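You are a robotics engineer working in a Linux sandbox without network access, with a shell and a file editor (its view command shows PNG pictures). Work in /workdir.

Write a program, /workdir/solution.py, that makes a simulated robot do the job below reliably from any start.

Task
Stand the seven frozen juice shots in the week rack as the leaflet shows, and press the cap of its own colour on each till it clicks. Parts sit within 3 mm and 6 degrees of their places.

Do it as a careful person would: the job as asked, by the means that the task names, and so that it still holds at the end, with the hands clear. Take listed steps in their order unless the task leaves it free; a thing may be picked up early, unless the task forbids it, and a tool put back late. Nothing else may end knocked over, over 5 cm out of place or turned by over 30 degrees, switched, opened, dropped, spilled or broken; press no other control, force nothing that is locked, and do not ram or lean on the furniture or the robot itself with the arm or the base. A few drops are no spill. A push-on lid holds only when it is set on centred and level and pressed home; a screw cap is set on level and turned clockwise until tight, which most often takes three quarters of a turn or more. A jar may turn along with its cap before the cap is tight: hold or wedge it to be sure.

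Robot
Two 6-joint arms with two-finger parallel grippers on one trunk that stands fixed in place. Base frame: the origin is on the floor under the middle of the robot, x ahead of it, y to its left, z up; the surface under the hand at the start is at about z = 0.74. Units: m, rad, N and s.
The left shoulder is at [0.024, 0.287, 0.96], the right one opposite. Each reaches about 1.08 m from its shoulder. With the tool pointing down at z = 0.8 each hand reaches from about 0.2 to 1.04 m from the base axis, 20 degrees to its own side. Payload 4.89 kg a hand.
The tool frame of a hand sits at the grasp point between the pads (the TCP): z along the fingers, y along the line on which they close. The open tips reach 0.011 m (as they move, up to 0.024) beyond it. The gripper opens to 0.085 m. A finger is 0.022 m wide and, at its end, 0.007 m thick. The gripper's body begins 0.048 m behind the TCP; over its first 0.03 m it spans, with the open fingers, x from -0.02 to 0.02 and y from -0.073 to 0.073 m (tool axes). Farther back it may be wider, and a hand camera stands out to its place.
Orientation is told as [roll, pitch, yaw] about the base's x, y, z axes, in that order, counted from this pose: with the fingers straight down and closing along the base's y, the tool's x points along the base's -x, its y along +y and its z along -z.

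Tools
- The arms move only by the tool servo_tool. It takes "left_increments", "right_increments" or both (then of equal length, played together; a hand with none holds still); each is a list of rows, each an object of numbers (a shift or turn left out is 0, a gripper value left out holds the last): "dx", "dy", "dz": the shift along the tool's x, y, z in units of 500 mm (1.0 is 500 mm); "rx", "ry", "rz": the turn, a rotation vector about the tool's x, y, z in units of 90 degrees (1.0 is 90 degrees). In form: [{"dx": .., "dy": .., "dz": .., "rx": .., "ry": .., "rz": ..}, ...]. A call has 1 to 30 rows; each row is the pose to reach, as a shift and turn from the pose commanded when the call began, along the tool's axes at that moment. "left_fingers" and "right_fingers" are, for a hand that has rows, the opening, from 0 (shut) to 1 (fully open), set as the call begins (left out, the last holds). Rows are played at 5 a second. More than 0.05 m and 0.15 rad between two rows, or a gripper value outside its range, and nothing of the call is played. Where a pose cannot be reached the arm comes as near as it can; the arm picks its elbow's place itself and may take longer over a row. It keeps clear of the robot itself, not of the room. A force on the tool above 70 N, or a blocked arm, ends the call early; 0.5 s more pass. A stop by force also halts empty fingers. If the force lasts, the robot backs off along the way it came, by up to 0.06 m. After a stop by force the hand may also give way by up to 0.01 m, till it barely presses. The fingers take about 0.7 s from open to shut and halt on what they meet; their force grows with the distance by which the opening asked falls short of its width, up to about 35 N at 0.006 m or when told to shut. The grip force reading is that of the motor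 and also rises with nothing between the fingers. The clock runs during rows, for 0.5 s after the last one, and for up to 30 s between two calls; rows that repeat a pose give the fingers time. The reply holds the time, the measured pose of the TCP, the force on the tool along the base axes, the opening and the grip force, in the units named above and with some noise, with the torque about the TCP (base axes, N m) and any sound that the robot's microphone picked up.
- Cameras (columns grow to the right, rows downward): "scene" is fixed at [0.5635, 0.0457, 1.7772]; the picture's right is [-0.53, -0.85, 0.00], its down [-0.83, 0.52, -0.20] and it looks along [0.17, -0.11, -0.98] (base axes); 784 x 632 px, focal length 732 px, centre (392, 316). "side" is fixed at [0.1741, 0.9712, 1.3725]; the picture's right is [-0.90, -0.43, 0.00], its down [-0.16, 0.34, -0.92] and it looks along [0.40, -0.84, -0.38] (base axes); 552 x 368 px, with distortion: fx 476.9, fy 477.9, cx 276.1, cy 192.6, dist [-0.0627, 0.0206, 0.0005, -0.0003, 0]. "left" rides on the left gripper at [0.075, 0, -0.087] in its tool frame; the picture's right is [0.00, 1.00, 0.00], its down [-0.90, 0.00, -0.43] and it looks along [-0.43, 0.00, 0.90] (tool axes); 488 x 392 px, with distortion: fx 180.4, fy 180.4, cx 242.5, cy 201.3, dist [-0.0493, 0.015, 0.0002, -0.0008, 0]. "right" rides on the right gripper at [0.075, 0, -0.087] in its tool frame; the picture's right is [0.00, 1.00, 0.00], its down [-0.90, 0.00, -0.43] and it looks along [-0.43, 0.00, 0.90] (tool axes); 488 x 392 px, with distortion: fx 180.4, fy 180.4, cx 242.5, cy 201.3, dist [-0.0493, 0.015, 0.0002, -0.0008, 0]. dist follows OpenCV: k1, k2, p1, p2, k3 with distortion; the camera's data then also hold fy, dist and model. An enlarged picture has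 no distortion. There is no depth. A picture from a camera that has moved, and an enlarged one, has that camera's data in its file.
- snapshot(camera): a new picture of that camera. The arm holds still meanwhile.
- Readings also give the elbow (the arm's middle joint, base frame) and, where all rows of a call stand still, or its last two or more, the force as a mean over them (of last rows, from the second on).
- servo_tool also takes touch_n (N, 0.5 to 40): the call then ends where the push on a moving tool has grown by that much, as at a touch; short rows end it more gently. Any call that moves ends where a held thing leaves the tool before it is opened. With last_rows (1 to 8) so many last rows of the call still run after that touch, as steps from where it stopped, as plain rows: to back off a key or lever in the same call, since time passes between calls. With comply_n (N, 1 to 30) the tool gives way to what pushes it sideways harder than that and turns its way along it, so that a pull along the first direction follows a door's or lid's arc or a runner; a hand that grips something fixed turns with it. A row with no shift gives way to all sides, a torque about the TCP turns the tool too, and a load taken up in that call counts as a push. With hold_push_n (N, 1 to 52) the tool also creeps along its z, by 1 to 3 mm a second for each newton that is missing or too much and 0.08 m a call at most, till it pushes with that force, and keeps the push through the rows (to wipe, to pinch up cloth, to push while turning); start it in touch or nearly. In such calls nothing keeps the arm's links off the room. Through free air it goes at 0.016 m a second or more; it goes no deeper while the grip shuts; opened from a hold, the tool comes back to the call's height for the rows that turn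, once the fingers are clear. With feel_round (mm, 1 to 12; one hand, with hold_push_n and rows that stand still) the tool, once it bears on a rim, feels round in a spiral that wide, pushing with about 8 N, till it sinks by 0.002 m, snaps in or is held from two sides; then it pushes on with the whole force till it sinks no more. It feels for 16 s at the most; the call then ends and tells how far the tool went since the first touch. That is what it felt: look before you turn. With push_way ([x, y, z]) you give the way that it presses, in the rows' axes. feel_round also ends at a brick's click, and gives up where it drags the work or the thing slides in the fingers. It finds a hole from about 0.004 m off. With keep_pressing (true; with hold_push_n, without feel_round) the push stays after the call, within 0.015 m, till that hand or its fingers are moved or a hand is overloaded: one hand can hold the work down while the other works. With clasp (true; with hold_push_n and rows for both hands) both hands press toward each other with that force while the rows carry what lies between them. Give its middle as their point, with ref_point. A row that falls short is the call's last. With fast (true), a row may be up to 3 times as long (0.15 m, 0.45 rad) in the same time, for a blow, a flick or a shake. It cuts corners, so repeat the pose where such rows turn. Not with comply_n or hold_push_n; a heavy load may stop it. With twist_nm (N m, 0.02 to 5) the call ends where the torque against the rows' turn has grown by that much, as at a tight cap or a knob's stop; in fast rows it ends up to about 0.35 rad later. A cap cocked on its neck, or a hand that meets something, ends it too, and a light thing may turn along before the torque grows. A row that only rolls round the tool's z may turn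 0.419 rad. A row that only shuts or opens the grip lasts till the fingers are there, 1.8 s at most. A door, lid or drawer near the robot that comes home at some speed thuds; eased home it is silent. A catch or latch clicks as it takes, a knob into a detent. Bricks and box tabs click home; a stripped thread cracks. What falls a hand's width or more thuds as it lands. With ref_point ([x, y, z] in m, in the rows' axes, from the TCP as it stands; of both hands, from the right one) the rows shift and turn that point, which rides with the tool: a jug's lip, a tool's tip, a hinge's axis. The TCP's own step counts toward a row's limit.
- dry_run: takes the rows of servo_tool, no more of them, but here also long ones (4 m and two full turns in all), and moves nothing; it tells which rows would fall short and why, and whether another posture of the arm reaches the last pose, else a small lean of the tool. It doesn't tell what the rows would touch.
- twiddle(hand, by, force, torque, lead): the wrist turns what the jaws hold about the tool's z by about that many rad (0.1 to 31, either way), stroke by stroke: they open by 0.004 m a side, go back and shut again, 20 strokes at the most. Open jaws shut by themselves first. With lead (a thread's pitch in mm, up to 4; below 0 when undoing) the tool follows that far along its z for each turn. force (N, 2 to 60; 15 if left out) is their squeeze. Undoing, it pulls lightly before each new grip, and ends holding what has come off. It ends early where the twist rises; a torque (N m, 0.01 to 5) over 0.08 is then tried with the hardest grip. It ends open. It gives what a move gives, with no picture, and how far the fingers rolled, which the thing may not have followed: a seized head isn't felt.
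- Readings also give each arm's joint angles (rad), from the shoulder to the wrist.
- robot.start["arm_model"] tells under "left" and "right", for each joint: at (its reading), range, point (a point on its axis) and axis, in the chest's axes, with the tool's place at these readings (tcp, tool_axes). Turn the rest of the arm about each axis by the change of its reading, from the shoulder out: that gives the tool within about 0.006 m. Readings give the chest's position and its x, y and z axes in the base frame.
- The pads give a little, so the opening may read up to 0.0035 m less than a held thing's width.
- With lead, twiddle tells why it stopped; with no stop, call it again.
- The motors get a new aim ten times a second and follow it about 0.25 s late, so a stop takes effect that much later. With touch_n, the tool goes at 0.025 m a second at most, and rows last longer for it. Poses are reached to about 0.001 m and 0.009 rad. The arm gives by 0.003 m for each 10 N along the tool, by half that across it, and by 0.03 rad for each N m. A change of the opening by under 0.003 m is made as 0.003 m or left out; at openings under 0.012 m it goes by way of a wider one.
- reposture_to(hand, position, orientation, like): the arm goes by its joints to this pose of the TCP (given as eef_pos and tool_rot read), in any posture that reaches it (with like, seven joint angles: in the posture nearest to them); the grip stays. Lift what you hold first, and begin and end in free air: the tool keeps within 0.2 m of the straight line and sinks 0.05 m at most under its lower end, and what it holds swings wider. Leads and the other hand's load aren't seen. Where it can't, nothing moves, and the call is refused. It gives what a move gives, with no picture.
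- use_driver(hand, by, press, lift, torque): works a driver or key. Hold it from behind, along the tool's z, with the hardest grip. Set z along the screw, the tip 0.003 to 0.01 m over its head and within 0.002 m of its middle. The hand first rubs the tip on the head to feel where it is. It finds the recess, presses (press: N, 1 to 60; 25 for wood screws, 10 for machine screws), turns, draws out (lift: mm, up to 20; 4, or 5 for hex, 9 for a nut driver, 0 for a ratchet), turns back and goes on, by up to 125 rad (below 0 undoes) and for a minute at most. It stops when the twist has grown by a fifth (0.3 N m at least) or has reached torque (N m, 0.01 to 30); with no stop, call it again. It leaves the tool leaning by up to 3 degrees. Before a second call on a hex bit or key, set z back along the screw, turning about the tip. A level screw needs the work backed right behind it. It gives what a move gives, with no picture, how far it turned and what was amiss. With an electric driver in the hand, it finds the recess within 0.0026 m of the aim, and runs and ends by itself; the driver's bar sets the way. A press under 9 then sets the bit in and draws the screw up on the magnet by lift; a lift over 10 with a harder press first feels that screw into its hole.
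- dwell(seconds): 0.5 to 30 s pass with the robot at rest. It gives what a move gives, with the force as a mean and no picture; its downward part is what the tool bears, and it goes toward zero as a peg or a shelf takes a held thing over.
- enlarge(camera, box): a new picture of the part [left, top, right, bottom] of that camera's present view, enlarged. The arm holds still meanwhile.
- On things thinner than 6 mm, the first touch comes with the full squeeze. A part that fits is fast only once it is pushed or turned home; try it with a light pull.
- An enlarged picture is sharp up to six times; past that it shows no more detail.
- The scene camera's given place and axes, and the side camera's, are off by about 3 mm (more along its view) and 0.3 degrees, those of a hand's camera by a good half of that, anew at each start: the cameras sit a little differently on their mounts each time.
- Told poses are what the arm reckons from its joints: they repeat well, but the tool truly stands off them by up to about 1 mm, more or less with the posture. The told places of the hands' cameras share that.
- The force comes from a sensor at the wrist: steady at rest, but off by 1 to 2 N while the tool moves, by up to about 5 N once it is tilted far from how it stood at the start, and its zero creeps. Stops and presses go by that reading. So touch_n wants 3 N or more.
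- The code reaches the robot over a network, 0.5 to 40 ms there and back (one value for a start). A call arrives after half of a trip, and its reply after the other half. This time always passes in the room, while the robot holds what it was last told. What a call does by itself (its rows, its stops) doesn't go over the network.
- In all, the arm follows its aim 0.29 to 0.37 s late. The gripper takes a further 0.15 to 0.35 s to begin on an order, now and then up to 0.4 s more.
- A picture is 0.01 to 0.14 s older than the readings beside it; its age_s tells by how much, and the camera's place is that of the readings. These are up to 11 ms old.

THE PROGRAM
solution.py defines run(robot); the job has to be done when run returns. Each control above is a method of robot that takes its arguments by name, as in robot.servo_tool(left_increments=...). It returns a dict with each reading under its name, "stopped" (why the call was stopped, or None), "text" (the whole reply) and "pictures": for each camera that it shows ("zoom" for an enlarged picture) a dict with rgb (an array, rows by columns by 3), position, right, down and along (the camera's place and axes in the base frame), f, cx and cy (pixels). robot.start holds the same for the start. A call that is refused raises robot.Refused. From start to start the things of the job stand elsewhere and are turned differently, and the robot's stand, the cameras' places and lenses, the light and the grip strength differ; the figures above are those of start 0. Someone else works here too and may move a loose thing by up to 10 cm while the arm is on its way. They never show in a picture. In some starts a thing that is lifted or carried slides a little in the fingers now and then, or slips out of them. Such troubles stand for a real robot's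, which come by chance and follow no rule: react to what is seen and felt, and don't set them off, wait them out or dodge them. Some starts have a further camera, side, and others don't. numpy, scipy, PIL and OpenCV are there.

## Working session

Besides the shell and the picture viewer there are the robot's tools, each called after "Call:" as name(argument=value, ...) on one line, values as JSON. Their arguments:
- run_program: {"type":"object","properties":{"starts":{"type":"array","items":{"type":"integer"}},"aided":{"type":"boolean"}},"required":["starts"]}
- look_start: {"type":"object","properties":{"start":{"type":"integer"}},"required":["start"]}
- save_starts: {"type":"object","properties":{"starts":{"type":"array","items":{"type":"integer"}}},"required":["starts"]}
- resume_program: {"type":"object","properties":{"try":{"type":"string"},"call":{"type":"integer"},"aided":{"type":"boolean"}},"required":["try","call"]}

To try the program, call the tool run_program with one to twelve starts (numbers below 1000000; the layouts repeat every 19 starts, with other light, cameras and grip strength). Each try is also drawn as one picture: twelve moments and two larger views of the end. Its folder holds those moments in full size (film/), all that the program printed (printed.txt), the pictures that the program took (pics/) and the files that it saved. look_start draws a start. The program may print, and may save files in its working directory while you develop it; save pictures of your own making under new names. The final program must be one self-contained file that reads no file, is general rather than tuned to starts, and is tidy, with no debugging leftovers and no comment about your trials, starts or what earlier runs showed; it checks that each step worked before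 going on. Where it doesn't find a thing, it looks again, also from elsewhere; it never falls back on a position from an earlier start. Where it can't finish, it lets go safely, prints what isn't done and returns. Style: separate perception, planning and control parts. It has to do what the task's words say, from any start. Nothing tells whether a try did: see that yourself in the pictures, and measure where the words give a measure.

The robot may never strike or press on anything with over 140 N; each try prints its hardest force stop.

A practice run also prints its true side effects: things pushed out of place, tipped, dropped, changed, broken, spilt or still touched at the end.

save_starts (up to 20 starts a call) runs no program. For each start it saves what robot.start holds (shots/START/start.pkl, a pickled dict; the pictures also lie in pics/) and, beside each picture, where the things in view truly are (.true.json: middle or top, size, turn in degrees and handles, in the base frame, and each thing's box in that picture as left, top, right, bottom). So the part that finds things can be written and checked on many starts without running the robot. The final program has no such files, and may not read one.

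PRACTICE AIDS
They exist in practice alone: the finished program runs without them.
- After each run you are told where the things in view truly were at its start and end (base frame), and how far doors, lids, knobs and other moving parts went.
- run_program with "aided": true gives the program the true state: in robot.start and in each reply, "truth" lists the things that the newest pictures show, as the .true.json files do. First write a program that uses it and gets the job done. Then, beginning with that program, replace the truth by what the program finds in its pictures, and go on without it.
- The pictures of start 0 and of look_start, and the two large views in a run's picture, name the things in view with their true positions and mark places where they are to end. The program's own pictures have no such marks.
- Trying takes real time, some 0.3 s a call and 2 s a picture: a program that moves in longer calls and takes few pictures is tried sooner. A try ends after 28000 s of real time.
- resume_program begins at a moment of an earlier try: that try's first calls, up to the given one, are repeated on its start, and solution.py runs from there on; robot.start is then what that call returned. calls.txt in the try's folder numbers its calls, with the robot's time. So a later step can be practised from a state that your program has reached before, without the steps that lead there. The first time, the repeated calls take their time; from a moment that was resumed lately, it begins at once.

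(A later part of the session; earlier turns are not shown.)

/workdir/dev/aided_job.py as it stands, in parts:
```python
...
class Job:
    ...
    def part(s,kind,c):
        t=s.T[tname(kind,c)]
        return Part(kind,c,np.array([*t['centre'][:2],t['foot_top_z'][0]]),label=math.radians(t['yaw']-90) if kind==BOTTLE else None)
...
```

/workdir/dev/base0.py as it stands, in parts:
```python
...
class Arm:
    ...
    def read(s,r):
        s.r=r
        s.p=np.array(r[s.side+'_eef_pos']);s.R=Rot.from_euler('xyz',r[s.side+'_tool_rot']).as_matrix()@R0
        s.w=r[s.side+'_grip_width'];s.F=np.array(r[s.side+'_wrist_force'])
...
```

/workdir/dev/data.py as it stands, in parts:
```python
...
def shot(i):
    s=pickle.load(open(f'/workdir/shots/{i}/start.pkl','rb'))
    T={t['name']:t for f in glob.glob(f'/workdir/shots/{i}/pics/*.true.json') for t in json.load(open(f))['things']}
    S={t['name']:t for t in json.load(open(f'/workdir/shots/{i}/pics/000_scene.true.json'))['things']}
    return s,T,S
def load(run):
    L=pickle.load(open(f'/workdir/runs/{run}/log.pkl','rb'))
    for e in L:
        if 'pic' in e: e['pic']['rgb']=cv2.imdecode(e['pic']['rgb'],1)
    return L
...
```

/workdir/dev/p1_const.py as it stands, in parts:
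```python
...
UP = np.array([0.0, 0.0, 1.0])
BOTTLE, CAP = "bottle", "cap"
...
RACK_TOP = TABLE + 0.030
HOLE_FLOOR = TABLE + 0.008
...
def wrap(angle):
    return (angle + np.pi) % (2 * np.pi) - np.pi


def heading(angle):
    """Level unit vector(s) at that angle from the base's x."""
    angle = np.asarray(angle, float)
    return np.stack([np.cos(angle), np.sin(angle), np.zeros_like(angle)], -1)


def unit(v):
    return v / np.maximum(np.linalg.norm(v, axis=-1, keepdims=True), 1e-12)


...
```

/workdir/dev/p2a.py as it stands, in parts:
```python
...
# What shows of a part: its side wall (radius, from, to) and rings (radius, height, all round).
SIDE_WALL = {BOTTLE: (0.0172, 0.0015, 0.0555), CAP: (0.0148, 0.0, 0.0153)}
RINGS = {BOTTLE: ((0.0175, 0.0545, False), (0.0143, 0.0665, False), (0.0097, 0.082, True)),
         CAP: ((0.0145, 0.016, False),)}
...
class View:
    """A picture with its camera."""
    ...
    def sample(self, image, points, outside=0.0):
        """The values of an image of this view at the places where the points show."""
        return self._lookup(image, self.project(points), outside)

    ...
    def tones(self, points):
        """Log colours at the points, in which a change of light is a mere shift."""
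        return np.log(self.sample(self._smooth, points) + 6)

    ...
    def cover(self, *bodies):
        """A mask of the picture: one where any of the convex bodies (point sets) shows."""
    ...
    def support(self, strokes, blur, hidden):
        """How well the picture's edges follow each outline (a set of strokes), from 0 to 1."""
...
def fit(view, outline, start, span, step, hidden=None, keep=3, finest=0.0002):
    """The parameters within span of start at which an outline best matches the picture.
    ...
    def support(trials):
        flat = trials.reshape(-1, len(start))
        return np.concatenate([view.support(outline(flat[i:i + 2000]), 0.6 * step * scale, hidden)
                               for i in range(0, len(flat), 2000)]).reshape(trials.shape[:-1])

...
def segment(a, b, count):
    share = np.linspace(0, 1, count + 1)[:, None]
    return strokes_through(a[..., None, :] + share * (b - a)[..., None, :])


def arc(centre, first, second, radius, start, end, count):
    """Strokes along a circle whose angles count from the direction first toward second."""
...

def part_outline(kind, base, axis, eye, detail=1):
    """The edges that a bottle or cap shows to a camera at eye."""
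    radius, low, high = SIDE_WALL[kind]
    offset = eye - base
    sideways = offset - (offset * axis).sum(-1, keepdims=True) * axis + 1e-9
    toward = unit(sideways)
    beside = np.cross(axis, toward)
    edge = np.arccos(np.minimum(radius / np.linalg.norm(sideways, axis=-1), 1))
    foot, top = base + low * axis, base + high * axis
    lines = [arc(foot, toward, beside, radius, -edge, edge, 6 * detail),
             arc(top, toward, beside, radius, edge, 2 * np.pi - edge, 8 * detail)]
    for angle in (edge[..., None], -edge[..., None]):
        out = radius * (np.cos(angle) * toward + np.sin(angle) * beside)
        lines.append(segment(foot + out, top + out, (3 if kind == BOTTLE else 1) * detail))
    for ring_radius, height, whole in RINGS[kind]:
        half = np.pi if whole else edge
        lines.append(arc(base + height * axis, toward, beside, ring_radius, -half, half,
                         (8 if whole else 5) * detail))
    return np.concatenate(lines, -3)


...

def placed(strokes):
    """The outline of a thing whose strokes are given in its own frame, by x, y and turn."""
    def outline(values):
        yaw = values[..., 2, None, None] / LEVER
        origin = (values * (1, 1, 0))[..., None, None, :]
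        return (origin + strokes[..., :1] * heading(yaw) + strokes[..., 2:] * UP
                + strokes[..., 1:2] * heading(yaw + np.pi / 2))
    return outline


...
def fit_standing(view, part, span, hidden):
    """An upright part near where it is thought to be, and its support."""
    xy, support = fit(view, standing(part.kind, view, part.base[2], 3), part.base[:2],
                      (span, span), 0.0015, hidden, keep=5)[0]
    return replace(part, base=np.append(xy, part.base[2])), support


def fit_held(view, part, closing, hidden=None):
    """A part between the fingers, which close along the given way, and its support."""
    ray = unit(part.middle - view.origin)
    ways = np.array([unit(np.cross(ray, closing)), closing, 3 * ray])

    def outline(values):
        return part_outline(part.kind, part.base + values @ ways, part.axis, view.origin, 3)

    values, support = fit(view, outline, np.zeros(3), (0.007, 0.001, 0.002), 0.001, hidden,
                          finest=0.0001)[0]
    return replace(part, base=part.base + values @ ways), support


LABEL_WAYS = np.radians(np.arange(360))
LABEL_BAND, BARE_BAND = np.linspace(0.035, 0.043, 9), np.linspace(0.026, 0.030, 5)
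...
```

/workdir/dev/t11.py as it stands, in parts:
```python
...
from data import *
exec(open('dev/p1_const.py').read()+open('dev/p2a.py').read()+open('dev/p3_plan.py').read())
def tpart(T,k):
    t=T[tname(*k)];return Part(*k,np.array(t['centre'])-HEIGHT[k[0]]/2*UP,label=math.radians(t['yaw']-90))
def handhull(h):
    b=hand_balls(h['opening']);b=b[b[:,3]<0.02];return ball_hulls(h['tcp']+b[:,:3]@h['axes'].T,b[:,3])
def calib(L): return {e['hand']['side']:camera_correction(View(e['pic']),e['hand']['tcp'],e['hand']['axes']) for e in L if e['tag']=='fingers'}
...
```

View /workdir/v/m0.png

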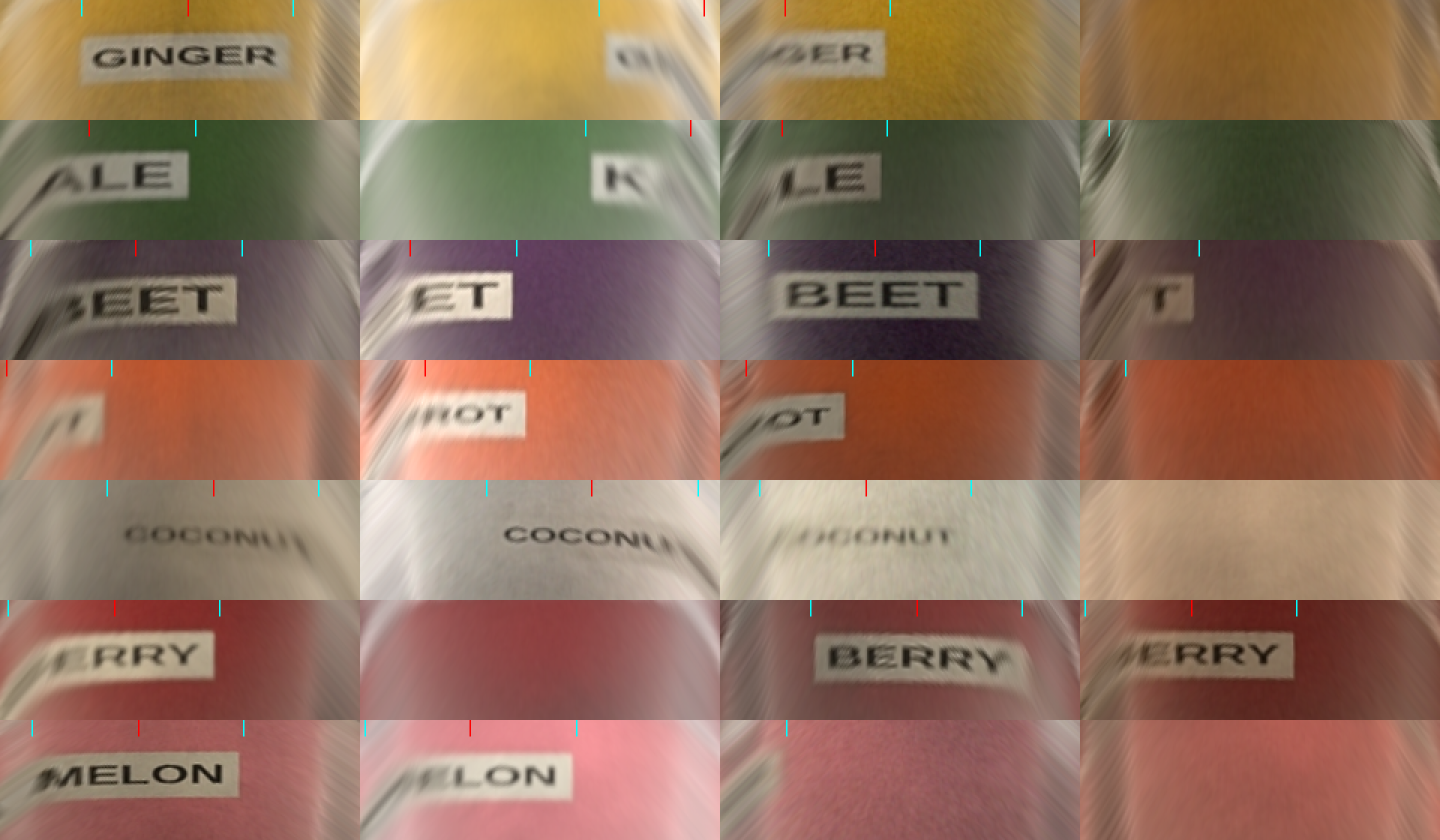

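```bash
cd /workdir; cat > dev/t14.py <<'E'
import sys;sys.path.insert(0,'dev')
from t11 import *
V=[]
for run in ('007_start0','007_start1','007_start6','007_start15'):
    L=load(run);C=calib(L)
    for e in L:
        if e['tag'] in('pick','held','near','after') and e['part'][0]==BOTTLE:
            h=e['hand'];v=View(e['pic'],h['axes']@C[h['side']]);p=tpart(e['truth'],e['part'])
            V.append([v,p.base.copy(),p.base.copy(),e['tag'],h['axes'],e['hole']])
def feats(base,eye,P):
    sw=(eye-base)*(1,1,0);tw=unit(sw);bs=np.cross(UP,tw);rf=P['rf'];edge=np.arccos(rf/np.linalg.norm(sw,axis=-1));F={}
    F['bot']=arc(base+P['zb']*UP,tw,bs,rf,-edge,edge,18)
    F['side']=np.concatenate([segment(base+o+P['zb']*UP,base+o+P['zt']*UP,9) for o in [rf*(np.cos(a)*tw+np.sin(a)*bs) for a in (edge[...,None],-edge[...,None])]],-3)
    F['far']=arc(base+P['zt']*UP,tw,bs,rf,edge,2*np.pi-edge,24)
    F['near']=arc(base+P['zn']*UP,tw,bs,0.0175,-edge,edge,18)
    F['co']=arc(base+P['zc']*UP,tw,bs,P['rco'],-edge,edge,15)
    F['ni']=arc(base+P['zm']*UP,tw,bs,P['rni'],0.,2*np.pi,24)
    return F
P=dict(rf=0.0172,zb=0.0015,zt=0.0555,zn=0.0545,zc=0.0665,rco=0.0143,rni=0.0097,zm=0.082)
use={'rf':'side','zb':'bot','zt':'far','zn':'near','zc':'co','rco':'co','rni':'ni','zm':'ni'}
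for it in range(3):
    for x in V:
        ol=lambda p:np.concatenate(list(feats(np.concatenate([p,np.full(p.shape[:-1]+(1,),x[2][2])],-1),x[0].origin,P).values()),-3)
        x[1][:2]=fit(x[0],ol,x[2][:2],(0.003,0.003),0.001,finest=0.0001)[0][0]
    for k in P:
        ds=np.arange(-8,9)*0.0001*(2 if k[0]=='z' else 1)
        sc=np.array([[x[0].support(feats(x[1],x[0].origin,{**P,k:P[k]+d})[use[k]],1.0,x[0].cover()) for x in V] for d in ds]);P[k]+=ds[np.argmax(sc.mean(1))]
        if it==2: print(k,round(P[k],4),np.round(sc.mean(1)*100).astype(int)[::2],[round(float(1000*ds[np.argmax(sc[:,[x[3]==t for x in V]].mean(1))]),1) for t in('pick','held','near','after')])
for t in('pick','held','near','after'):
    d=np.array([1000*np.array([np.cross(x[4][:,1],-UP),x[4][:,1]])@(x[1]-x[2]) for x in V if x[3]==t]);print(t,d.mean(0).round(2),d.std(0).round(2))
E
python3 dev/t14.py
```

```text
Traceback (most recent call last):
  File "/workdir/dev/t14.py", line 9, in <module>
    V.append([v,p.base.copy(),p.base.copy(),e['tag'],h['axes'],e['hole']])
                                                               ~^^^^^^^^
KeyError: 'hole'
```

```bash
cd /workdir; sed -i "s/,h\['axes'\],e\['hole'\]\])/,h['axes']])/" dev/t14.py; python3 dev/t14.py
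```

```text
rf 0.0174 [59 62 64 67 69 68 64 58 50] [0.0, 0.0, 0.0, 0.1]
zb 0.0013 [56 58 60 62 62 62 61 58 56] [0.4, 0.0, -0.2, 0.8]
zt 0.0557 [49 53 59 66 68 66 60 53 51] [-0.2, 0.0, 0.0, 0.0]
zn 0.0545 [44 51 59 64 66 64 60 56 53] [0.0, 0.0, 0.0, 0.0]
zc 0.0665 [36 42 51 60 63 60 53 50 51] [0.0, 0.0, 0.0, 0.2]
rco 0.0142 [42 47 54 61 63 59 51 39 28] [0.0, 0.0, 0.0, -0.1]
rni 0.0097 [25 31 38 44 46 44 38 31 26] [0.0, 0.0, -0.1, 0.0]
zm 0.082 [30 33 38 43 46 45 40 36 33] [0.0, 0.0, 0.0, 0.0]
pick [ 0.58 -0.03] [0.94 0.69]
held [ 0.28 -0.01] [1.26 0.54]
near [ 0.48 -0.17] [1.15 0.53]
after [ 0.39 -0.15] [1.03 0.51]
```

```bash
cd /workdir; python3 - <<'E'
s=open('dev/p2a.py').read()
s=s.replace("(0.0172, 0.0015, 0.0555)","(0.0174, 0.0014, 0.0557)").replace("(0.0143, 0.0665, False)","(0.0142, 0.0665, False)")
s=s.replace("    return replace(part, base=part.base + values @ ways), support","    return replace(part, base=part.base + (values * (1, 1, 0.6)) @ ways), support")
s=s[:s.index("LABEL_WAYS =")]+'''class Label:
    """What the views so far tell about the way that a bottle's label faces."""
    WAYS = np.radians(np.arange(360))
    RADIUS = 0.0169

    def __init__(self, colour):
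        self.only_print = colour == "white"     # white paper does not show on white juice
        self.votes = np.zeros(360)              # for each way: label (+) or bare bottle (-)

    def observe(self, view, bottle, hidden):
        out = heading(self.WAYS)
        rows = (0.0365, 0.0415) if self.only_print else (0.035, 0.043)
        band, below, above = (
            bottle.base + self.RADIUS * out[:, None] + np.linspace(*heights, 9)[:, None] * UP
            for heights in (rows, (0.028, 0.031), (0.047, 0.050)))
        change = view.tones(band) - (view.tones(below) + view.tones(above)).mean(1)[:, None] / 2
        if self.only_print:
            dark = ndimage.uniform_filter(-change.mean(2), 2).max(1)
            mark = ndimage.grey_closing(dark, 9, mode="wrap") / 0.16
        else:
            mark = np.linalg.norm(change, axis=2).mean(1) / 0.5
        facing = (unit((view.origin - band[:, 0]) * (1, 1, 0)) * out).sum(1)
        covered = view.sample(hidden, np.hstack([below, band, above]), outside=1.0).max(1)
        self.votes += np.clip(3 * (facing - 0.42), 0, 1) * (1 - covered) * (2 * np.minimum(mark, 1) - 1)

    def turn(self, angle):
        """The bottle was turned; what is seen from now on counts for more."""
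        self.votes = 0.5 * np.roll(self.votes, round(math.degrees(angle)))

    def likely(self):
        """The ways that the label may face, as a mask over WAYS."""
        width = 89 if self.only_print else 105
        merit = width * ndimage.uniform_filter1d(self.votes, width, mode="wrap")
        return merit >= merit.max() - 0.8

    @property
    def way(self):
        return float(np.angle(np.exp(1j * self.WAYS[self.likely()]).sum()))

    @property
    def doubt(self):
        return np.abs(wrap(self.WAYS[self.likely()] - self.way)).max()
'''
open('dev/p2a.py','w').write(s)
E
python3 dev/t11.py | grep rel
cat > dev/t15.py <<'E'
import sys;sys.path.insert(0,'dev')
from t11 import *
O={}
for run in ('007_start0','007_start1','007_start6','007_start15'):
    L=load(run);C=calib(L)
    for e in L:
        if e['tag'] in('pick','held','after') and e['part'][0]==BOTTLE:
            h=e['hand'];v=View(e['pic'],h['axes']@C[h['side']]);p=tpart(e['truth'],e['part']);hid=v.cover(*handhull(h))
            if e['tag']=='held': f,s=fit_held(v,p,h['axes'][:,1])
            else: f,s=fit_standing(v,p,0.004,hid)
            lb=Label(p.colour);lb.observe(v,f,hid);az=math.atan2(*(v.origin-f.base)[1::-1]);D=math.degrees
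            O.setdefault((e['tag'],p.colour=='white'),[]).append((round(D(wrap(p.label-az))),round(D(wrap(lb.way-p.label))),round(D(lb.doubt))))
for k,o in O.items(): print(k,' '.join(f'{a}:{b}~{c}' for a,b,c in sorted(o)))
E
python3 dev/t15.py
```

```text
held rel bottle  28 mean [-0.04 -0.1  -0.1 ] sd [0.77 0.58 0.71] max [2.3 1.3 1.8] support [0.76 0.82 0.85]
held rel cap     27 mean [-0.01  0.18  0.3 ] sd [0.92 0.63 0.69] max [1.7 1.5 1.7] support [0.63 0.64 0.7 ]
near rel bottle  28 mean [-0.44  0.05 -0.35] sd [1.41 0.91 0.92] max [6.6 3.7 2. ] support [0.22 0.55 0.65]
near rel cap     27 mean [0.16 0.06 0.28] sd [1.12 0.57 0.77] max [2.5 1.3 2. ] support [0.59 0.61 0.64]
('pick', False) -144:-37~80 -128:-51~80 -120:-60~80 -109:-71~77 -87:-88~83 -83:-6~2 -80:-5~2 -77:-4~1 -65:-2~0 -59:-4~1 -58:-3~1 -58:-1~1 -52:-1~1 -50:-2~1 -50:-1~1 -47:-2~1 -45:-2~1 -35:-3~3 -35:0~1 -34:0~0 -33:-1~1 -22:0~1 -21:0~2 -12:1~2 4:-3~6 9:-2~4 76:3~2 82:91~87 147:33~80 151:29~80
('held', False) -143:-37~80 -128:-52~80 -121:-60~80 -110:-72~78 -83:-4~1 -79:-2~2 -77:-3~1 -63:-1~1 -60:0~1 -59:-3~1 -58:0~1 -55:-1~1 -50:0~1 -48:0~1 -46:0~1 -35:0~2 -35:1~1 -35:2~1 -34:2~1 -22:1~1 -21:0~2 -13:5~2 4:-4~3 10:-4~3 76:3~1 82:3~2 148:32~80 150:30~80
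('after', False) -143:-38~83 -128:-52~81 -120:-60~82 -110:-70~78 -83:-3~1 -79:-3~1 -77:-4~1 -63:-1~1 -59:-3~1 -59:0~1 -57:1~1 -55:-2~1 -50:2~2 -47:0~1 -46:0~1 -35:-2~2 -35:1~1 -35:2~1 -34:2~1 -22:0~1 -21:0~1 -12:4~2 4:-4~3 10:-2~3 75:2~1 82:2~2 148:32~82 151:29~80
('pick', True) -17:0~2 17:-2~2 26:-2~1 173:7~85
('held', True) -18:-1~2 17:-4~1 25:-2~0 173:7~84
('after', True) -19:-162~87 17:163~86 26:154~85 173:6~89
```

```bash
cd /workdir; sed -i 's/width = 89 if self.only_print else 105/width = 89 if self.only_print else 101/' dev/p2a.py; python3 dev/t15.py | head -2; cat > dev/t16.py <<'E'
import sys;sys.path.insert(0,'dev')
from t11 import *
for run in ('007_start0','007_start1','007_start6','007_start15'):
    L=load(run);C=calib(L)
    for e in L:
        if e['tag'] in('pick','held','after') and e['part']==(BOTTLE,'white'):
            h=e['hand'];v=View(e['pic'],h['axes']@C[h['side']]);p=tpart(e['truth'],e['part']);hid=v.cover(*handhull(h))
            f,s=fit_held(v,p,h['axes'][:,1]) if e['tag']=='held' else fit_standing(v,p,0.004,hid)
            az=math.atan2(*(v.origin-f.base)[1::-1]);a=az+np.radians(np.arange(-64,65));z=np.arange(0.031,0.0471,0.0005)
            t=v.tones(f.base+0.0169*heading(a)[:,None]+z[:,None]*UP).mean(2);t=ndimage.uniform_filter(t,(3,2))
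            d=(t[:,:6].mean(1)+t[:,-6:].mean(1))/2-t[:,11:22].min(1)
            print(run[9:],e['tag'],round(math.degrees(wrap(p.label-az))),' '.join(str(int(100*x)) for x in ndimage.grey_closing(d,9)[::5]))
E
python3 dev/t16.py
```

```text
('pick', False) -144:-37~82 -128:-51~82 -120:-60~82 -109:-71~79 -87:-88~85 -83:-4~2 -80:-3~2 -77:-2~1 -65:0~1 -59:-2~1 -58:-1~1 -58:1~1 -52:1~1 -50:0~1 -50:1~1 -47:0~1 -45:0~1 -35:-1~3 -35:2~1 -34:2~0 -33:1~1 -22:2~1 -21:2~2 -12:4~2 4:-3~4 9:-4~4 76:2~2 82:90~88 147:33~82 151:29~82
('held', False) -143:-37~83 -128:-52~83 -121:-60~83 -110:-72~80 -83:-2~1 -79:0~2 -77:-1~1 -63:1~1 -60:2~1 -59:-1~1 -58:2~1 -55:1~1 -50:2~1 -48:2~1 -46:2~1 -35:2~2 -35:3~1 -35:4~1 -34:4~1 -22:3~1 -21:2~2 -13:6~2 4:-4~3 10:-6~3 76:1~1 82:1~2 148:32~82 150:30~82
0 pick 17 0 0 1 1 2 2 3 13 15 15 30 30 29 29 14 14 18 18 18 16 6 6 3 3 0 -1
0 held 17 2 1 2 0 0 1 2 44 23 23 45 45 48 37 21 21 44 44 44 44 34 33 10 10 8 8
0 after 17 -1 -1 0 1 1 4 5 0 0 -1 -1 0 -2 -2 -1 -1 -1 -1 -4 -4 0 0 0 0 0 -2
1 pick 26 0 0 0 0 0 0 1 1 2 42 27 27 63 56 61 58 22 22 48 48 46 46 17 13 1 1
1 held 25 0 0 0 0 0 0 0 0 1 62 28 28 58 58 64 37 37 37 52 52 56 59 41 37 9 0
1 after 26 1 1 1 3 3 3 3 4 3 1 1 0 -1 -2 -2 -2 -1 -3 -3 -2 -5 -9 -9 -6 -2 5
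6 pick -17 -1 0 0 6 6 8 15 10 10 20 20 22 27 27 30 23 23 23 8 2 1 1 0 0 0 1
6 held -18 -5 -3 16 20 22 35 19 19 40 40 45 55 53 46 46 46 41 41 10 2 2 3 4 5 3 3
6 after -19 -1 -1 -1 -1 -1 -1 -1 0 0 0 -4 -4 -5 -8 -8 1 3 1 1 1 5 5 6 0 0 -1
15 pick 173 1 1 1 1 0 0 0 0 0 0 0 0 0 1 0 0 0 1 3 1 0 0 0 0 0 0
15 held 173 15 10 3 1 1 1 1 1 1 1 1 0 0 0 0 0 0 0 1 0 0 0 0 -2 -2 2
15 after 173 0 1 2 6 6 6 5 5 6 7 7 5 5 6 6 13 12 6 3 2 2 2 5 5 5 4
```

```bash
cd /workdir; python3 - <<'E'
s=open('dev/p2a.py').read()
a=s.index("def part_outline");b=s.index("def placed(")
s=s[:a]+'''def part_outline(kind, base, axis, eye, detail=1, sunk=0.0):
    """The edges that a bottle or cap shows to a camera at eye; sunk is how deep it stands."""
    radius, low, high = SIDE_WALL[kind]
    offset = eye - base
    sideways = offset - (offset * axis).sum(-1, keepdims=True) * axis + 1e-9
    toward = unit(sideways)
    beside = np.cross(axis, toward)
    edge = np.arccos(np.minimum(radius / np.linalg.norm(sideways, axis=-1), 1))
    foot, top = base + max(low, sunk) * axis, base + high * axis
    lines = [arc(top, toward, beside, radius, edge, 2 * np.pi - edge, 8 * detail)]
    if not sunk:
        lines.append(arc(foot, toward, beside, radius, -edge, edge, 6 * detail))
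    for angle in (edge[..., None], -edge[..., None]):
        out = radius * (np.cos(angle) * toward + np.sin(angle) * beside)
        lines.append(segment(foot + out, top + out, (3 if kind == BOTTLE else 1) * detail))
    for ring_radius, height, whole in RINGS[kind]:
        half = np.pi if whole else edge
        lines.append(arc(base + height * axis, toward, beside, ring_radius, -half, half,
                         (8 if whole else 5) * detail))
    return np.concatenate(lines, -3)


def standing(kind, view, z, detail=1):
    """The outline of an upright part on level z, by its x and y."""
    sunk = RACK_TOP - z if kind == BOTTLE and abs(z - HOLE_FLOOR) < 0.002 else 0.0

    def outline(xy):
        base = np.concatenate([xy, np.full_like(xy[..., :1], z)], -1)
        return part_outline(kind, base, UP, view.origin, detail, sunk)
    return outline


'''+s[b:]
s=s.replace("    RADIUS = 0.0169\n","    RADIUS = 0.0178\n    W=(89,101)\n    DZ=0\n").replace("width = 89 if self.only_print else 101","width = self.W[not self.only_print]").replace("np.linspace(*heights, 9)[:, None] * UP","(self.DZ+np.linspace(*heights, 9))[:, None] * UP")
open('dev/p2a.py','w').write(s)
E
python3 dev/t11.py | grep -E "seated|rel cap"
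cat > dev/t15.py <<'E'
import sys;sys.path.insert(0,'dev')
from t11 import *
V=[];D=math.degrees
for run in ('007_start0','007_start1','007_start6','007_start15'):
    L=load(run);C=calib(L)
    for e in L:
        if e['tag'] in('pick','held','after') and e['part'][0]==BOTTLE:
            h=e['hand'];v=View(e['pic'],h['axes']@C[h['side']]);p=tpart(e['truth'],e['part']);hid=v.cover(*handhull(h))
            if e['tag']=='held': f,s=fit_held(v,p,h['axes'][:,1])
            else: f,s=fit_standing(v,p,0.004,hid)
            V.append((v,f,hid,p,e['tag']))
def ev():
    O=[]
    for v,f,hid,p,tag in V:
        lb=Label(p.colour);lb.observe(v,f,hid);az=math.atan2(*(v.origin-f.base)[1::-1])
        O.append((tag,p.colour=='white',round(D(wrap(p.label-az))),D(wrap(lb.way-p.label)),round(D(lb.doubt))))
    return O
for r in(0.0175,0.0178,0.0181,0.0184):
  for dz in(0,0.001,0.002):
    o=[]
    for w in((85,99),(87,101),(89,103),(91,105)):
        Label.RADIUS,Label.DZ,Label.W=r,dz,w;O=ev()
        o.append([(len(x),round(float(np.sqrt(np.mean(np.square(x)))),1)) for x in [[q[3] for q in O if q[1]==wh and q[4]<6] for wh in(0,1)]])
    print(r,dz,o)
E
python3 dev/t15.py
```

```text
held rel cap     27 mean [0.   0.18 0.3 ] sd [0.93 0.64 0.69] max [1.8 1.3 1.7] support [0.65 0.67 0.75]
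held seated      27 mean [-0.16  0.16  0.  ] sd [0.86 0.59 0.  ] max [1.7 1.2 0. ] support [0.65 0.67 0.75]
near rel cap     27 mean [0.28 0.03 0.28] sd [1.07 0.54 0.77] max [2.5 1.2 2. ] support [0.64 0.66 0.71]
near seated      27 mean [0.07 0.06 0.  ] sd [0.85 0.49 0.  ] max [1.8 1.2 0. ] support [0.64 0.66 0.71]
0.0175 0 [[(68, 2.8), (7, 3.2)], [(68, 2.0), (7, 2.4)], [(68, 1.5), (7, 1.7)], [(68, 1.5), (7, 1.5)]]
0.0175 0.001 [[(69, 18.4), (6, 3.4)], [(69, 18.2), (6, 2.5)], [(69, 18.1), (6, 1.8)], [(69, 17.9), (6, 1.5)]]
0.0175 0.002 [[(68, 18.6), (6, 2.7)], [(68, 18.4), (6, 1.8)], [(67, 18.4), (6, 1.2)], [(66, 18.4), (6, 1.2)]]
0.0178 0 [[(69, 18.4), (9, 2.7)], [(69, 18.2), (9, 1.9)], [(69, 18.0), (9, 1.5)], [(69, 17.9), (9, 1.7)]]
0.0178 0.001 [[(69, 18.6), (8, 10.2)], [(69, 18.4), (8, 10.4)], [(69, 18.2), (8, 10.7)], [(68, 18.2), (8, 11.1)]]
0.0178 0.002 [[(69, 18.6), (6, 2.8)], [(69, 18.4), (6, 1.9)], [(68, 18.4), (6, 1.4)], [(68, 18.3), (6, 1.5)]]
0.0181 0 [[(69, 18.6), (9, 2.3)], [(69, 18.4), (9, 1.6)], [(69, 18.2), (9, 1.2)], [(69, 18.1), (9, 1.6)]]
0.0181 0.001 [[(69, 18.8), (9, 2.0)], [(69, 18.6), (9, 1.5)], [(68, 18.5), (9, 1.5)], [(68, 18.4), (9, 2.0)]]
0.0181 0.002 [[(69, 18.8), (8, 10.1)], [(68, 18.8), (8, 10.4)], [(68, 18.6), (8, 10.7)], [(68, 18.5), (8, 11.1)]]
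0.0184 0 [[(68, 18.8), (9, 1.8)], [(68, 18.6), (9, 1.1)], [(68, 18.4), (9, 1.2)], [(66, 18.6), (9, 1.9)]]
0.0184 0.001 [[(69, 18.9), (9, 1.7)], [(68, 18.8), (9, 1.1)], [(68, 18.6), (9, 1.3)], [(67, 18.7), (9, 2.0)]]
0.0184 0.002 [[(68, 19.1), (9, 1.7)], [(68, 18.9), (9, 1.4)], [(69, 18.7), (9, 1.7)], [(68, 18.7), (9, 2.4)]]
```

```bash
cd /workdir; python3 - <<'E'
s=open('/workdir/dev/t15.py').read()
s=s[:s.index('for r in(0.0175')]+'''for r in(0.0175,0.0178,0.0181,0.0184):
    o=[]
    for w in((87,101),(89,103),(91,105),(93,107)):
        Label.RADIUS,Label.DZ,Label.W=r,0,w;O=ev()
        o.append([(len(x),round(float(np.sqrt(np.mean(np.square(x)))),1)) for x in [[q[3] for q in O if q[1]==wh and q[4]<6 and abs(q[3])<15] for wh in(0,1)]])
    print(r,o,[q for q in O if q[4]<10 and abs(q[3])>6])
Label.RADIUS,Label.DZ,Label.W=0.0178,0,(89,105);O=ev()
for t in('pick','held','after'): print(t,' '.join(f'{"W"*q[1]}{q[2]}:{q[3]:.0f}~{q[4]}' for q in sorted(O) if q[0]==t))
'''
open('/workdir/dev/t15.py','w').write(s)
E
python3 dev/t15.py
```

```text
0.0175 [[(68, 2.0), (7, 2.4)], [(68, 1.5), (7, 1.7)], [(68, 1.5), (7, 1.5)], [(68, 2.1), (7, 1.9)]] []
0.0178 [[(68, 1.9), (9, 1.9)], [(68, 1.4), (9, 1.5)], [(68, 1.4), (9, 1.7)], [(68, 2.0), (9, 2.3)]] [('held', False, -110, -147.49999999999997, 4)]
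0.0181 [[(68, 2.0), (9, 1.6)], [(68, 1.5), (9, 1.2)], [(68, 1.5), (9, 1.6)], [(67, 2.1), (9, 2.4)]] [('held', False, -110, -149.0, 4)]
0.0184 [[(67, 2.1), (9, 1.1)], [(67, 1.7), (9, 1.2)], [(65, 1.8), (9, 1.9)], [(65, 2.4), (9, 2.8)]] [('held', False, -13, 7.290845957991276, 9), ('held', False, -110, -149.5, 4), ('after', False, -143, -143.0, 9)]
pick -144:-36~80 -128:-51~80 -120:-60~80 -109:-71~77 -87:-2~2 -83:-2~1 -80:-2~1 -77:-2~1 -65:-1~1 -59:-2~1 -58:-2~0 -58:-1~1 -52:0~1 -50:-2~1 -50:-0~1 -47:-2~1 -45:-2~0 -35:-2~1 -35:-1~1 -34:-2~1 -33:-2~1 -22:-2~1 -21:-2~0 -12:-1~1 4:-1~4 9:1~2 76:1~1 82:1~1 147:34~80 151:29~80 W-17:0~2 W17:-2~2 W26:-1~1 W173:7~87
held -143:-37~83 -128:-52~82 -121:-60~82 -110:-149~4 -83:-1~1 -79:1~1 -77:-1~1 -63:0~1 -60:1~1 -59:-2~1 -58:0~1 -55:-0~1 -50:0~1 -48:0~1 -46:1~1 -35:0~1 -35:0~0 -35:1~1 -34:0~1 -22:-1~1 -21:-2~2 -13:2~2 4:-3~5 10:0~2 76:0~1 82:0~2 148:32~81 150:30~81 W-18:-2~2 W17:-3~1 W25:-2~1 W173:7~83
after -143:-42~96 -128:-52~83 -120:-60~82 -110:-71~78 -83:0~0 -79:-0~1 -77:-2~1 -63:0~1 -59:-2~1 -59:1~1 -57:1~1 -55:-1~1 -50:1~1 -47:0~1 -46:-1~1 -35:-2~1 -35:0~1 -35:4~3 -34:0~1 -22:-2~1 -21:-2~2 -12:1~1 4:-2~3 10:1~2 75:0~1 82:-1~1 148:36~87 151:29~83 W-19:-3~2 W17:0~2 W26:-1~1 W173:6~86
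```

```bash
cd /workdir; ls runs/007_start6/pics | head -8
python3 - <<'E'
import sys;sys.path.insert(0,'/workdir/dev')
from data import *
for run in('007_start0','007_start6'):
    L=load(run)
    for side in('left','right'):
        M=np.array([e['hand']['axes'].T@(e['pic']['position']-e['hand']['tcp']) for e in L if e.get('hand') and e['hand']['side']==side]);print(M.mean(0).round(4),(M.std(0)*1000).round(2),(abs(M-M.mean(0)).max(0)*1000).round(2))
E
cat dev/p2a.py | sed -n 1,60p
```

```text
000_left.json
000_left.png
000_right.json
000_right.png
000_scene.json
000_scene.png
000_side.json
000_side.png
[ 0.0747 -0.0009 -0.0875] [0.32 0.4  0.19] [0.65 0.97 0.32]
[ 0.0747  0.0001 -0.0871] [0.19 0.23 0.19] [0.46 0.62 0.64]
[ 0.0752  0.0005 -0.0873] [0.62 0.46 0.17] [1.14 1.41 0.25]
[ 0.0754 -0.0001 -0.0872] [0.21 0.22 0.2 ] [0.53 0.66 0.68]


# ======================================================================================
# Perception
# ======================================================================================

EDGE_CONTRAST = 0.085       # colour step, against the light round it, that counts half
LEVER = 0.1                 # in a fit, a turn counts as the way of a point this far out
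CORNERS = np.array([(-1, -1), (1, -1), (1, 1), (-1, 1)])

# What shows of a part: its side wall (radius, from, to) and rings (radius, height, all round).
SIDE_WALL = {BOTTLE: (0.0174, 0.0014, 0.0557), CAP: (0.0148, 0.0, 0.0153)}
RINGS = {BOTTLE: ((0.0175, 0.0545, False), (0.0142, 0.0665, False), (0.0097, 0.082, True)),
         CAP: ((0.0145, 0.016, False),)}

PROFILE = {BOTTLE: ((0.0175, 0.0), (0.0175, 0.056), (0.0115, 0.082)),
           CAP: ((0.015, 0.0), (0.015, 0.016))}

# Log colours of a bottle and of a cap against the table's.
TONES = {"yellow": ((0.0, -0.16, -0.91), (0.15, 0.01, -1.39)),
         "green": ((-0.76, -0.48, -0.83), (-0.93, -0.29, -0.8)),
         "purple": ((-0.74, -0.91, -0.66), (-0.54, -0.93, -0.21)),
         "orange": ((-0.01, -0.55, -0.91), (0.16, -0.49, -1.34)),
         "white": ((0.02, 0.06, 0.04), (0.18, 0.21, 0.23)),
         "red": ((-0.34, -0.95, -0.91), (-0.01, -1.11, -1.08)),
         "pink": ((0.03, -0.31, -0.24), (0.18, -0.29, -0.04))}
SEARCH_AREA = (0.74, -0.03), (0.4, 0.55)    # middle and half size
LEAST_MERIT = 0.25

# The edges of the open left-hand finger that a hand's camera sees, in the tool frame.
FINGER_EDGES = np.array([((0.011, 0.0435, 0.0079), (0.011, 0.048, 0.0079)),
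                         ((0.009, 0.0419, 0.009), (-0.008, 0.0419, 0.009)),
                         ((-0.011, 0.0429, 0.005), (-0.011, 0.0429, -0.026)),
                         ((0.011, 0.0495, 0.006), (0.011, 0.0495, -0.026)),
                         ((0.011, 0.045, -0.0263), (0.011, 0.049, -0.0263)),
                         ((-0.011, 0.0432, -0.0261), (-0.011, 0.046, -0.0261))])

# The leaflet's plan of the rack "from above", with a dot for each day.
LEAFLET_AXES = np.array([(1, 0, 0), (0, math.cos(LEAFLET_SLOPE), math.sin(LEAFLET_SLOPE))])
PLAN_MIDDLE, PLAN_HALF = np.array([0.1218, 0.0713]), np.array([0.0683, 0.038])
PLAN_DOTS = PLAN_MIDDLE + HOLES * PLAN_HALF / RACK_HALF
PLAN_DOT_RADIUS = 0.009


class View:
    """A picture with its camera."""

    def __init__(self, picture, correction=0.0):
        self.rgb = picture["rgb"].astype(np.float32)
        self.origin = np.array(picture["position"]) + correction
        self.axes = np.array([picture["right"], picture["down"], picture["along"]])
        self.focal = np.array([picture["f"], picture.get("fy", picture["f"])])
        self.centre = np.array([picture["cx"], picture["cy"]]) - 0.5
        if "dist" in picture:
            lens = np.column_stack([np.vstack([np.diag(self.focal), (0, 0)]), (*self.centre, 1)])
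            self.rgb = cv2.undistort(self.rgb, lens, np.array(picture["dist"]))
        self._smooth = cv2.GaussianBlur(self.rgb, None, 0.7)
        self._slopes = {}

    def project(self, points):
```

```bash
cd /workdir && wc -l dev/*.py && cat dev/p1_const.py
```

```text
  150 dev/aided_job.py
   51 dev/base0.py
   37 dev/data.py
   12 dev/fit_holes.py
    5 dev/logs.py
   14 dev/meas.py
   11 dev/mont.py
   99 dev/p1_const.py
  477 dev/p2a.py
  316 dev/p3_plan.py
   86 dev/p4_ctrl.py
   24 dev/plan_test.py
   11 dev/t1.py
   16 dev/t10.py
   36 dev/t11.py
   32 dev/t12.py
   16 dev/t13.py
   30 dev/t14.py
   25 dev/t15.py
   12 dev/t16.py
   35 dev/t2.py
   14 dev/t3.py
   42 dev/t4.py
   13 dev/t5.py
   21 dev/t6.py
   29 dev/t7.py
   15 dev/t8.py
   29 dev/t9.py
 1658 total
"""Stand seven juice shots in the week rack as the leaflet shows and press their caps on.

The program has four parts: perception (pictures to places), planning (places to hand
poses), control (hand poses to robot calls) and the job, which ties them together.
Lengths are in metres, angles in radians and places in the robot's base frame.
"""
import itertools
import math
from dataclasses import dataclass, field, replace

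import cv2
import numpy as np
from scipy import ndimage, optimize
from scipy.spatial.transform import Rotation

# ======================================================================================
# The things of the job
# ======================================================================================

TABLE = 0.74
UP = np.array([0.0, 0.0, 1.0])

BOTTLE, CAP = "bottle", "cap"
RADIUS = {BOTTLE: 0.0175, CAP: 0.015}
HEIGHT = {BOTTLE: 0.082, CAP: 0.016}
BODY_TOP = 0.056            # where a bottle's shoulder begins
COLLAR_TOP, COLLAR_RADIUS = 0.069, 0.0145
NECK_RADIUS = 0.0117
CAP_SEAT = 0.069            # a closed cap's rim above its bottle's base

RACK_HALF = np.array([0.125, 0.064])
RACK_TOP = TABLE + 0.030
HOLE_FLOOR = TABLE + 0.008
HOLE_RADIUS = 0.0185
DAYS = ("MON", "TUE", "WED", "THU", "FRI", "SAT", "SUN")
HOLES = np.array([(-0.09, 0.035), (-0.03, 0.035), (0.03, 0.035), (0.09, 0.035),
                  (-0.06, -0.024), (0.0, -0.024), (0.06, -0.024)])
ROWS = ((0, 1, 2, 3), (4, 5, 6))    # the leaflet's order: a row's bottles, then its caps

LEAFLET_WIDTH, LEAFLET_LENGTH, LEAFLET_SLOPE = 0.418, 0.322, math.radians(66.5)
LEAFLET_DEPTH = 0.20        # with the stand behind it
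CLUTTER_TOP = TABLE + 0.11


def wrap(angle):
    return (angle + np.pi) % (2 * np.pi) - np.pi


def heading(angle):
    """Level unit vector(s) at that angle from the base's x."""
    angle = np.asarray(angle, float)
    return np.stack([np.cos(angle), np.sin(angle), np.zeros_like(angle)], -1)


def unit(v):
    return v / np.maximum(np.linalg.norm(v, axis=-1, keepdims=True), 1e-12)


@dataclass
class Frame:
    """A place and turn on the table: the rack's middle or the leaflet's lower edge."""
    x: float
    y: float
    yaw: float

    def to_base(self, local, z):
        local = np.asarray(local, float)
        return (np.array([self.x, self.y, 0.0]) + local[..., :1] * heading(self.yaw)
                + local[..., 1:2] * heading(self.yaw + np.pi / 2) + np.multiply.outer(z, UP))

    def to_local(self, points):
        d = np.asarray(points)[..., :2] - (self.x, self.y)
        c, s = math.cos(self.yaw), math.sin(self.yaw)
        return np.stack([c * d[..., 0] + s * d[..., 1], c * d[..., 1] - s * d[..., 0]], -1)


@dataclass
class Part:
    """A bottle or cap: the middle of its underside, and the way from there to its top."""
    kind: str
    colour: str
    base: np.ndarray
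    axis: np.ndarray = field(default_factory=UP.copy)
    label: float = None     # the way that a bottle's label faces, once it is known

    @property
    def name(self):
        return f"{self.colour} {self.kind}"

    @property
    def middle(self):
        return self.base + self.axis * HEIGHT[self.kind] / 2

    def ring(self, radius, height, count=16):
        """Points on a circle round the part's axis."""
        across = unit(np.cross(self.axis, (0.0, 1.0, 0.0) if abs(self.axis[1]) < 0.9 else UP))
        turn = np.arange(count)[:, None] * 2 * np.pi / count
        return (self.base + height * self.axis
                + radius * (np.cos(turn) * across + np.sin(turn) * np.cross(self.axis, across)))
```

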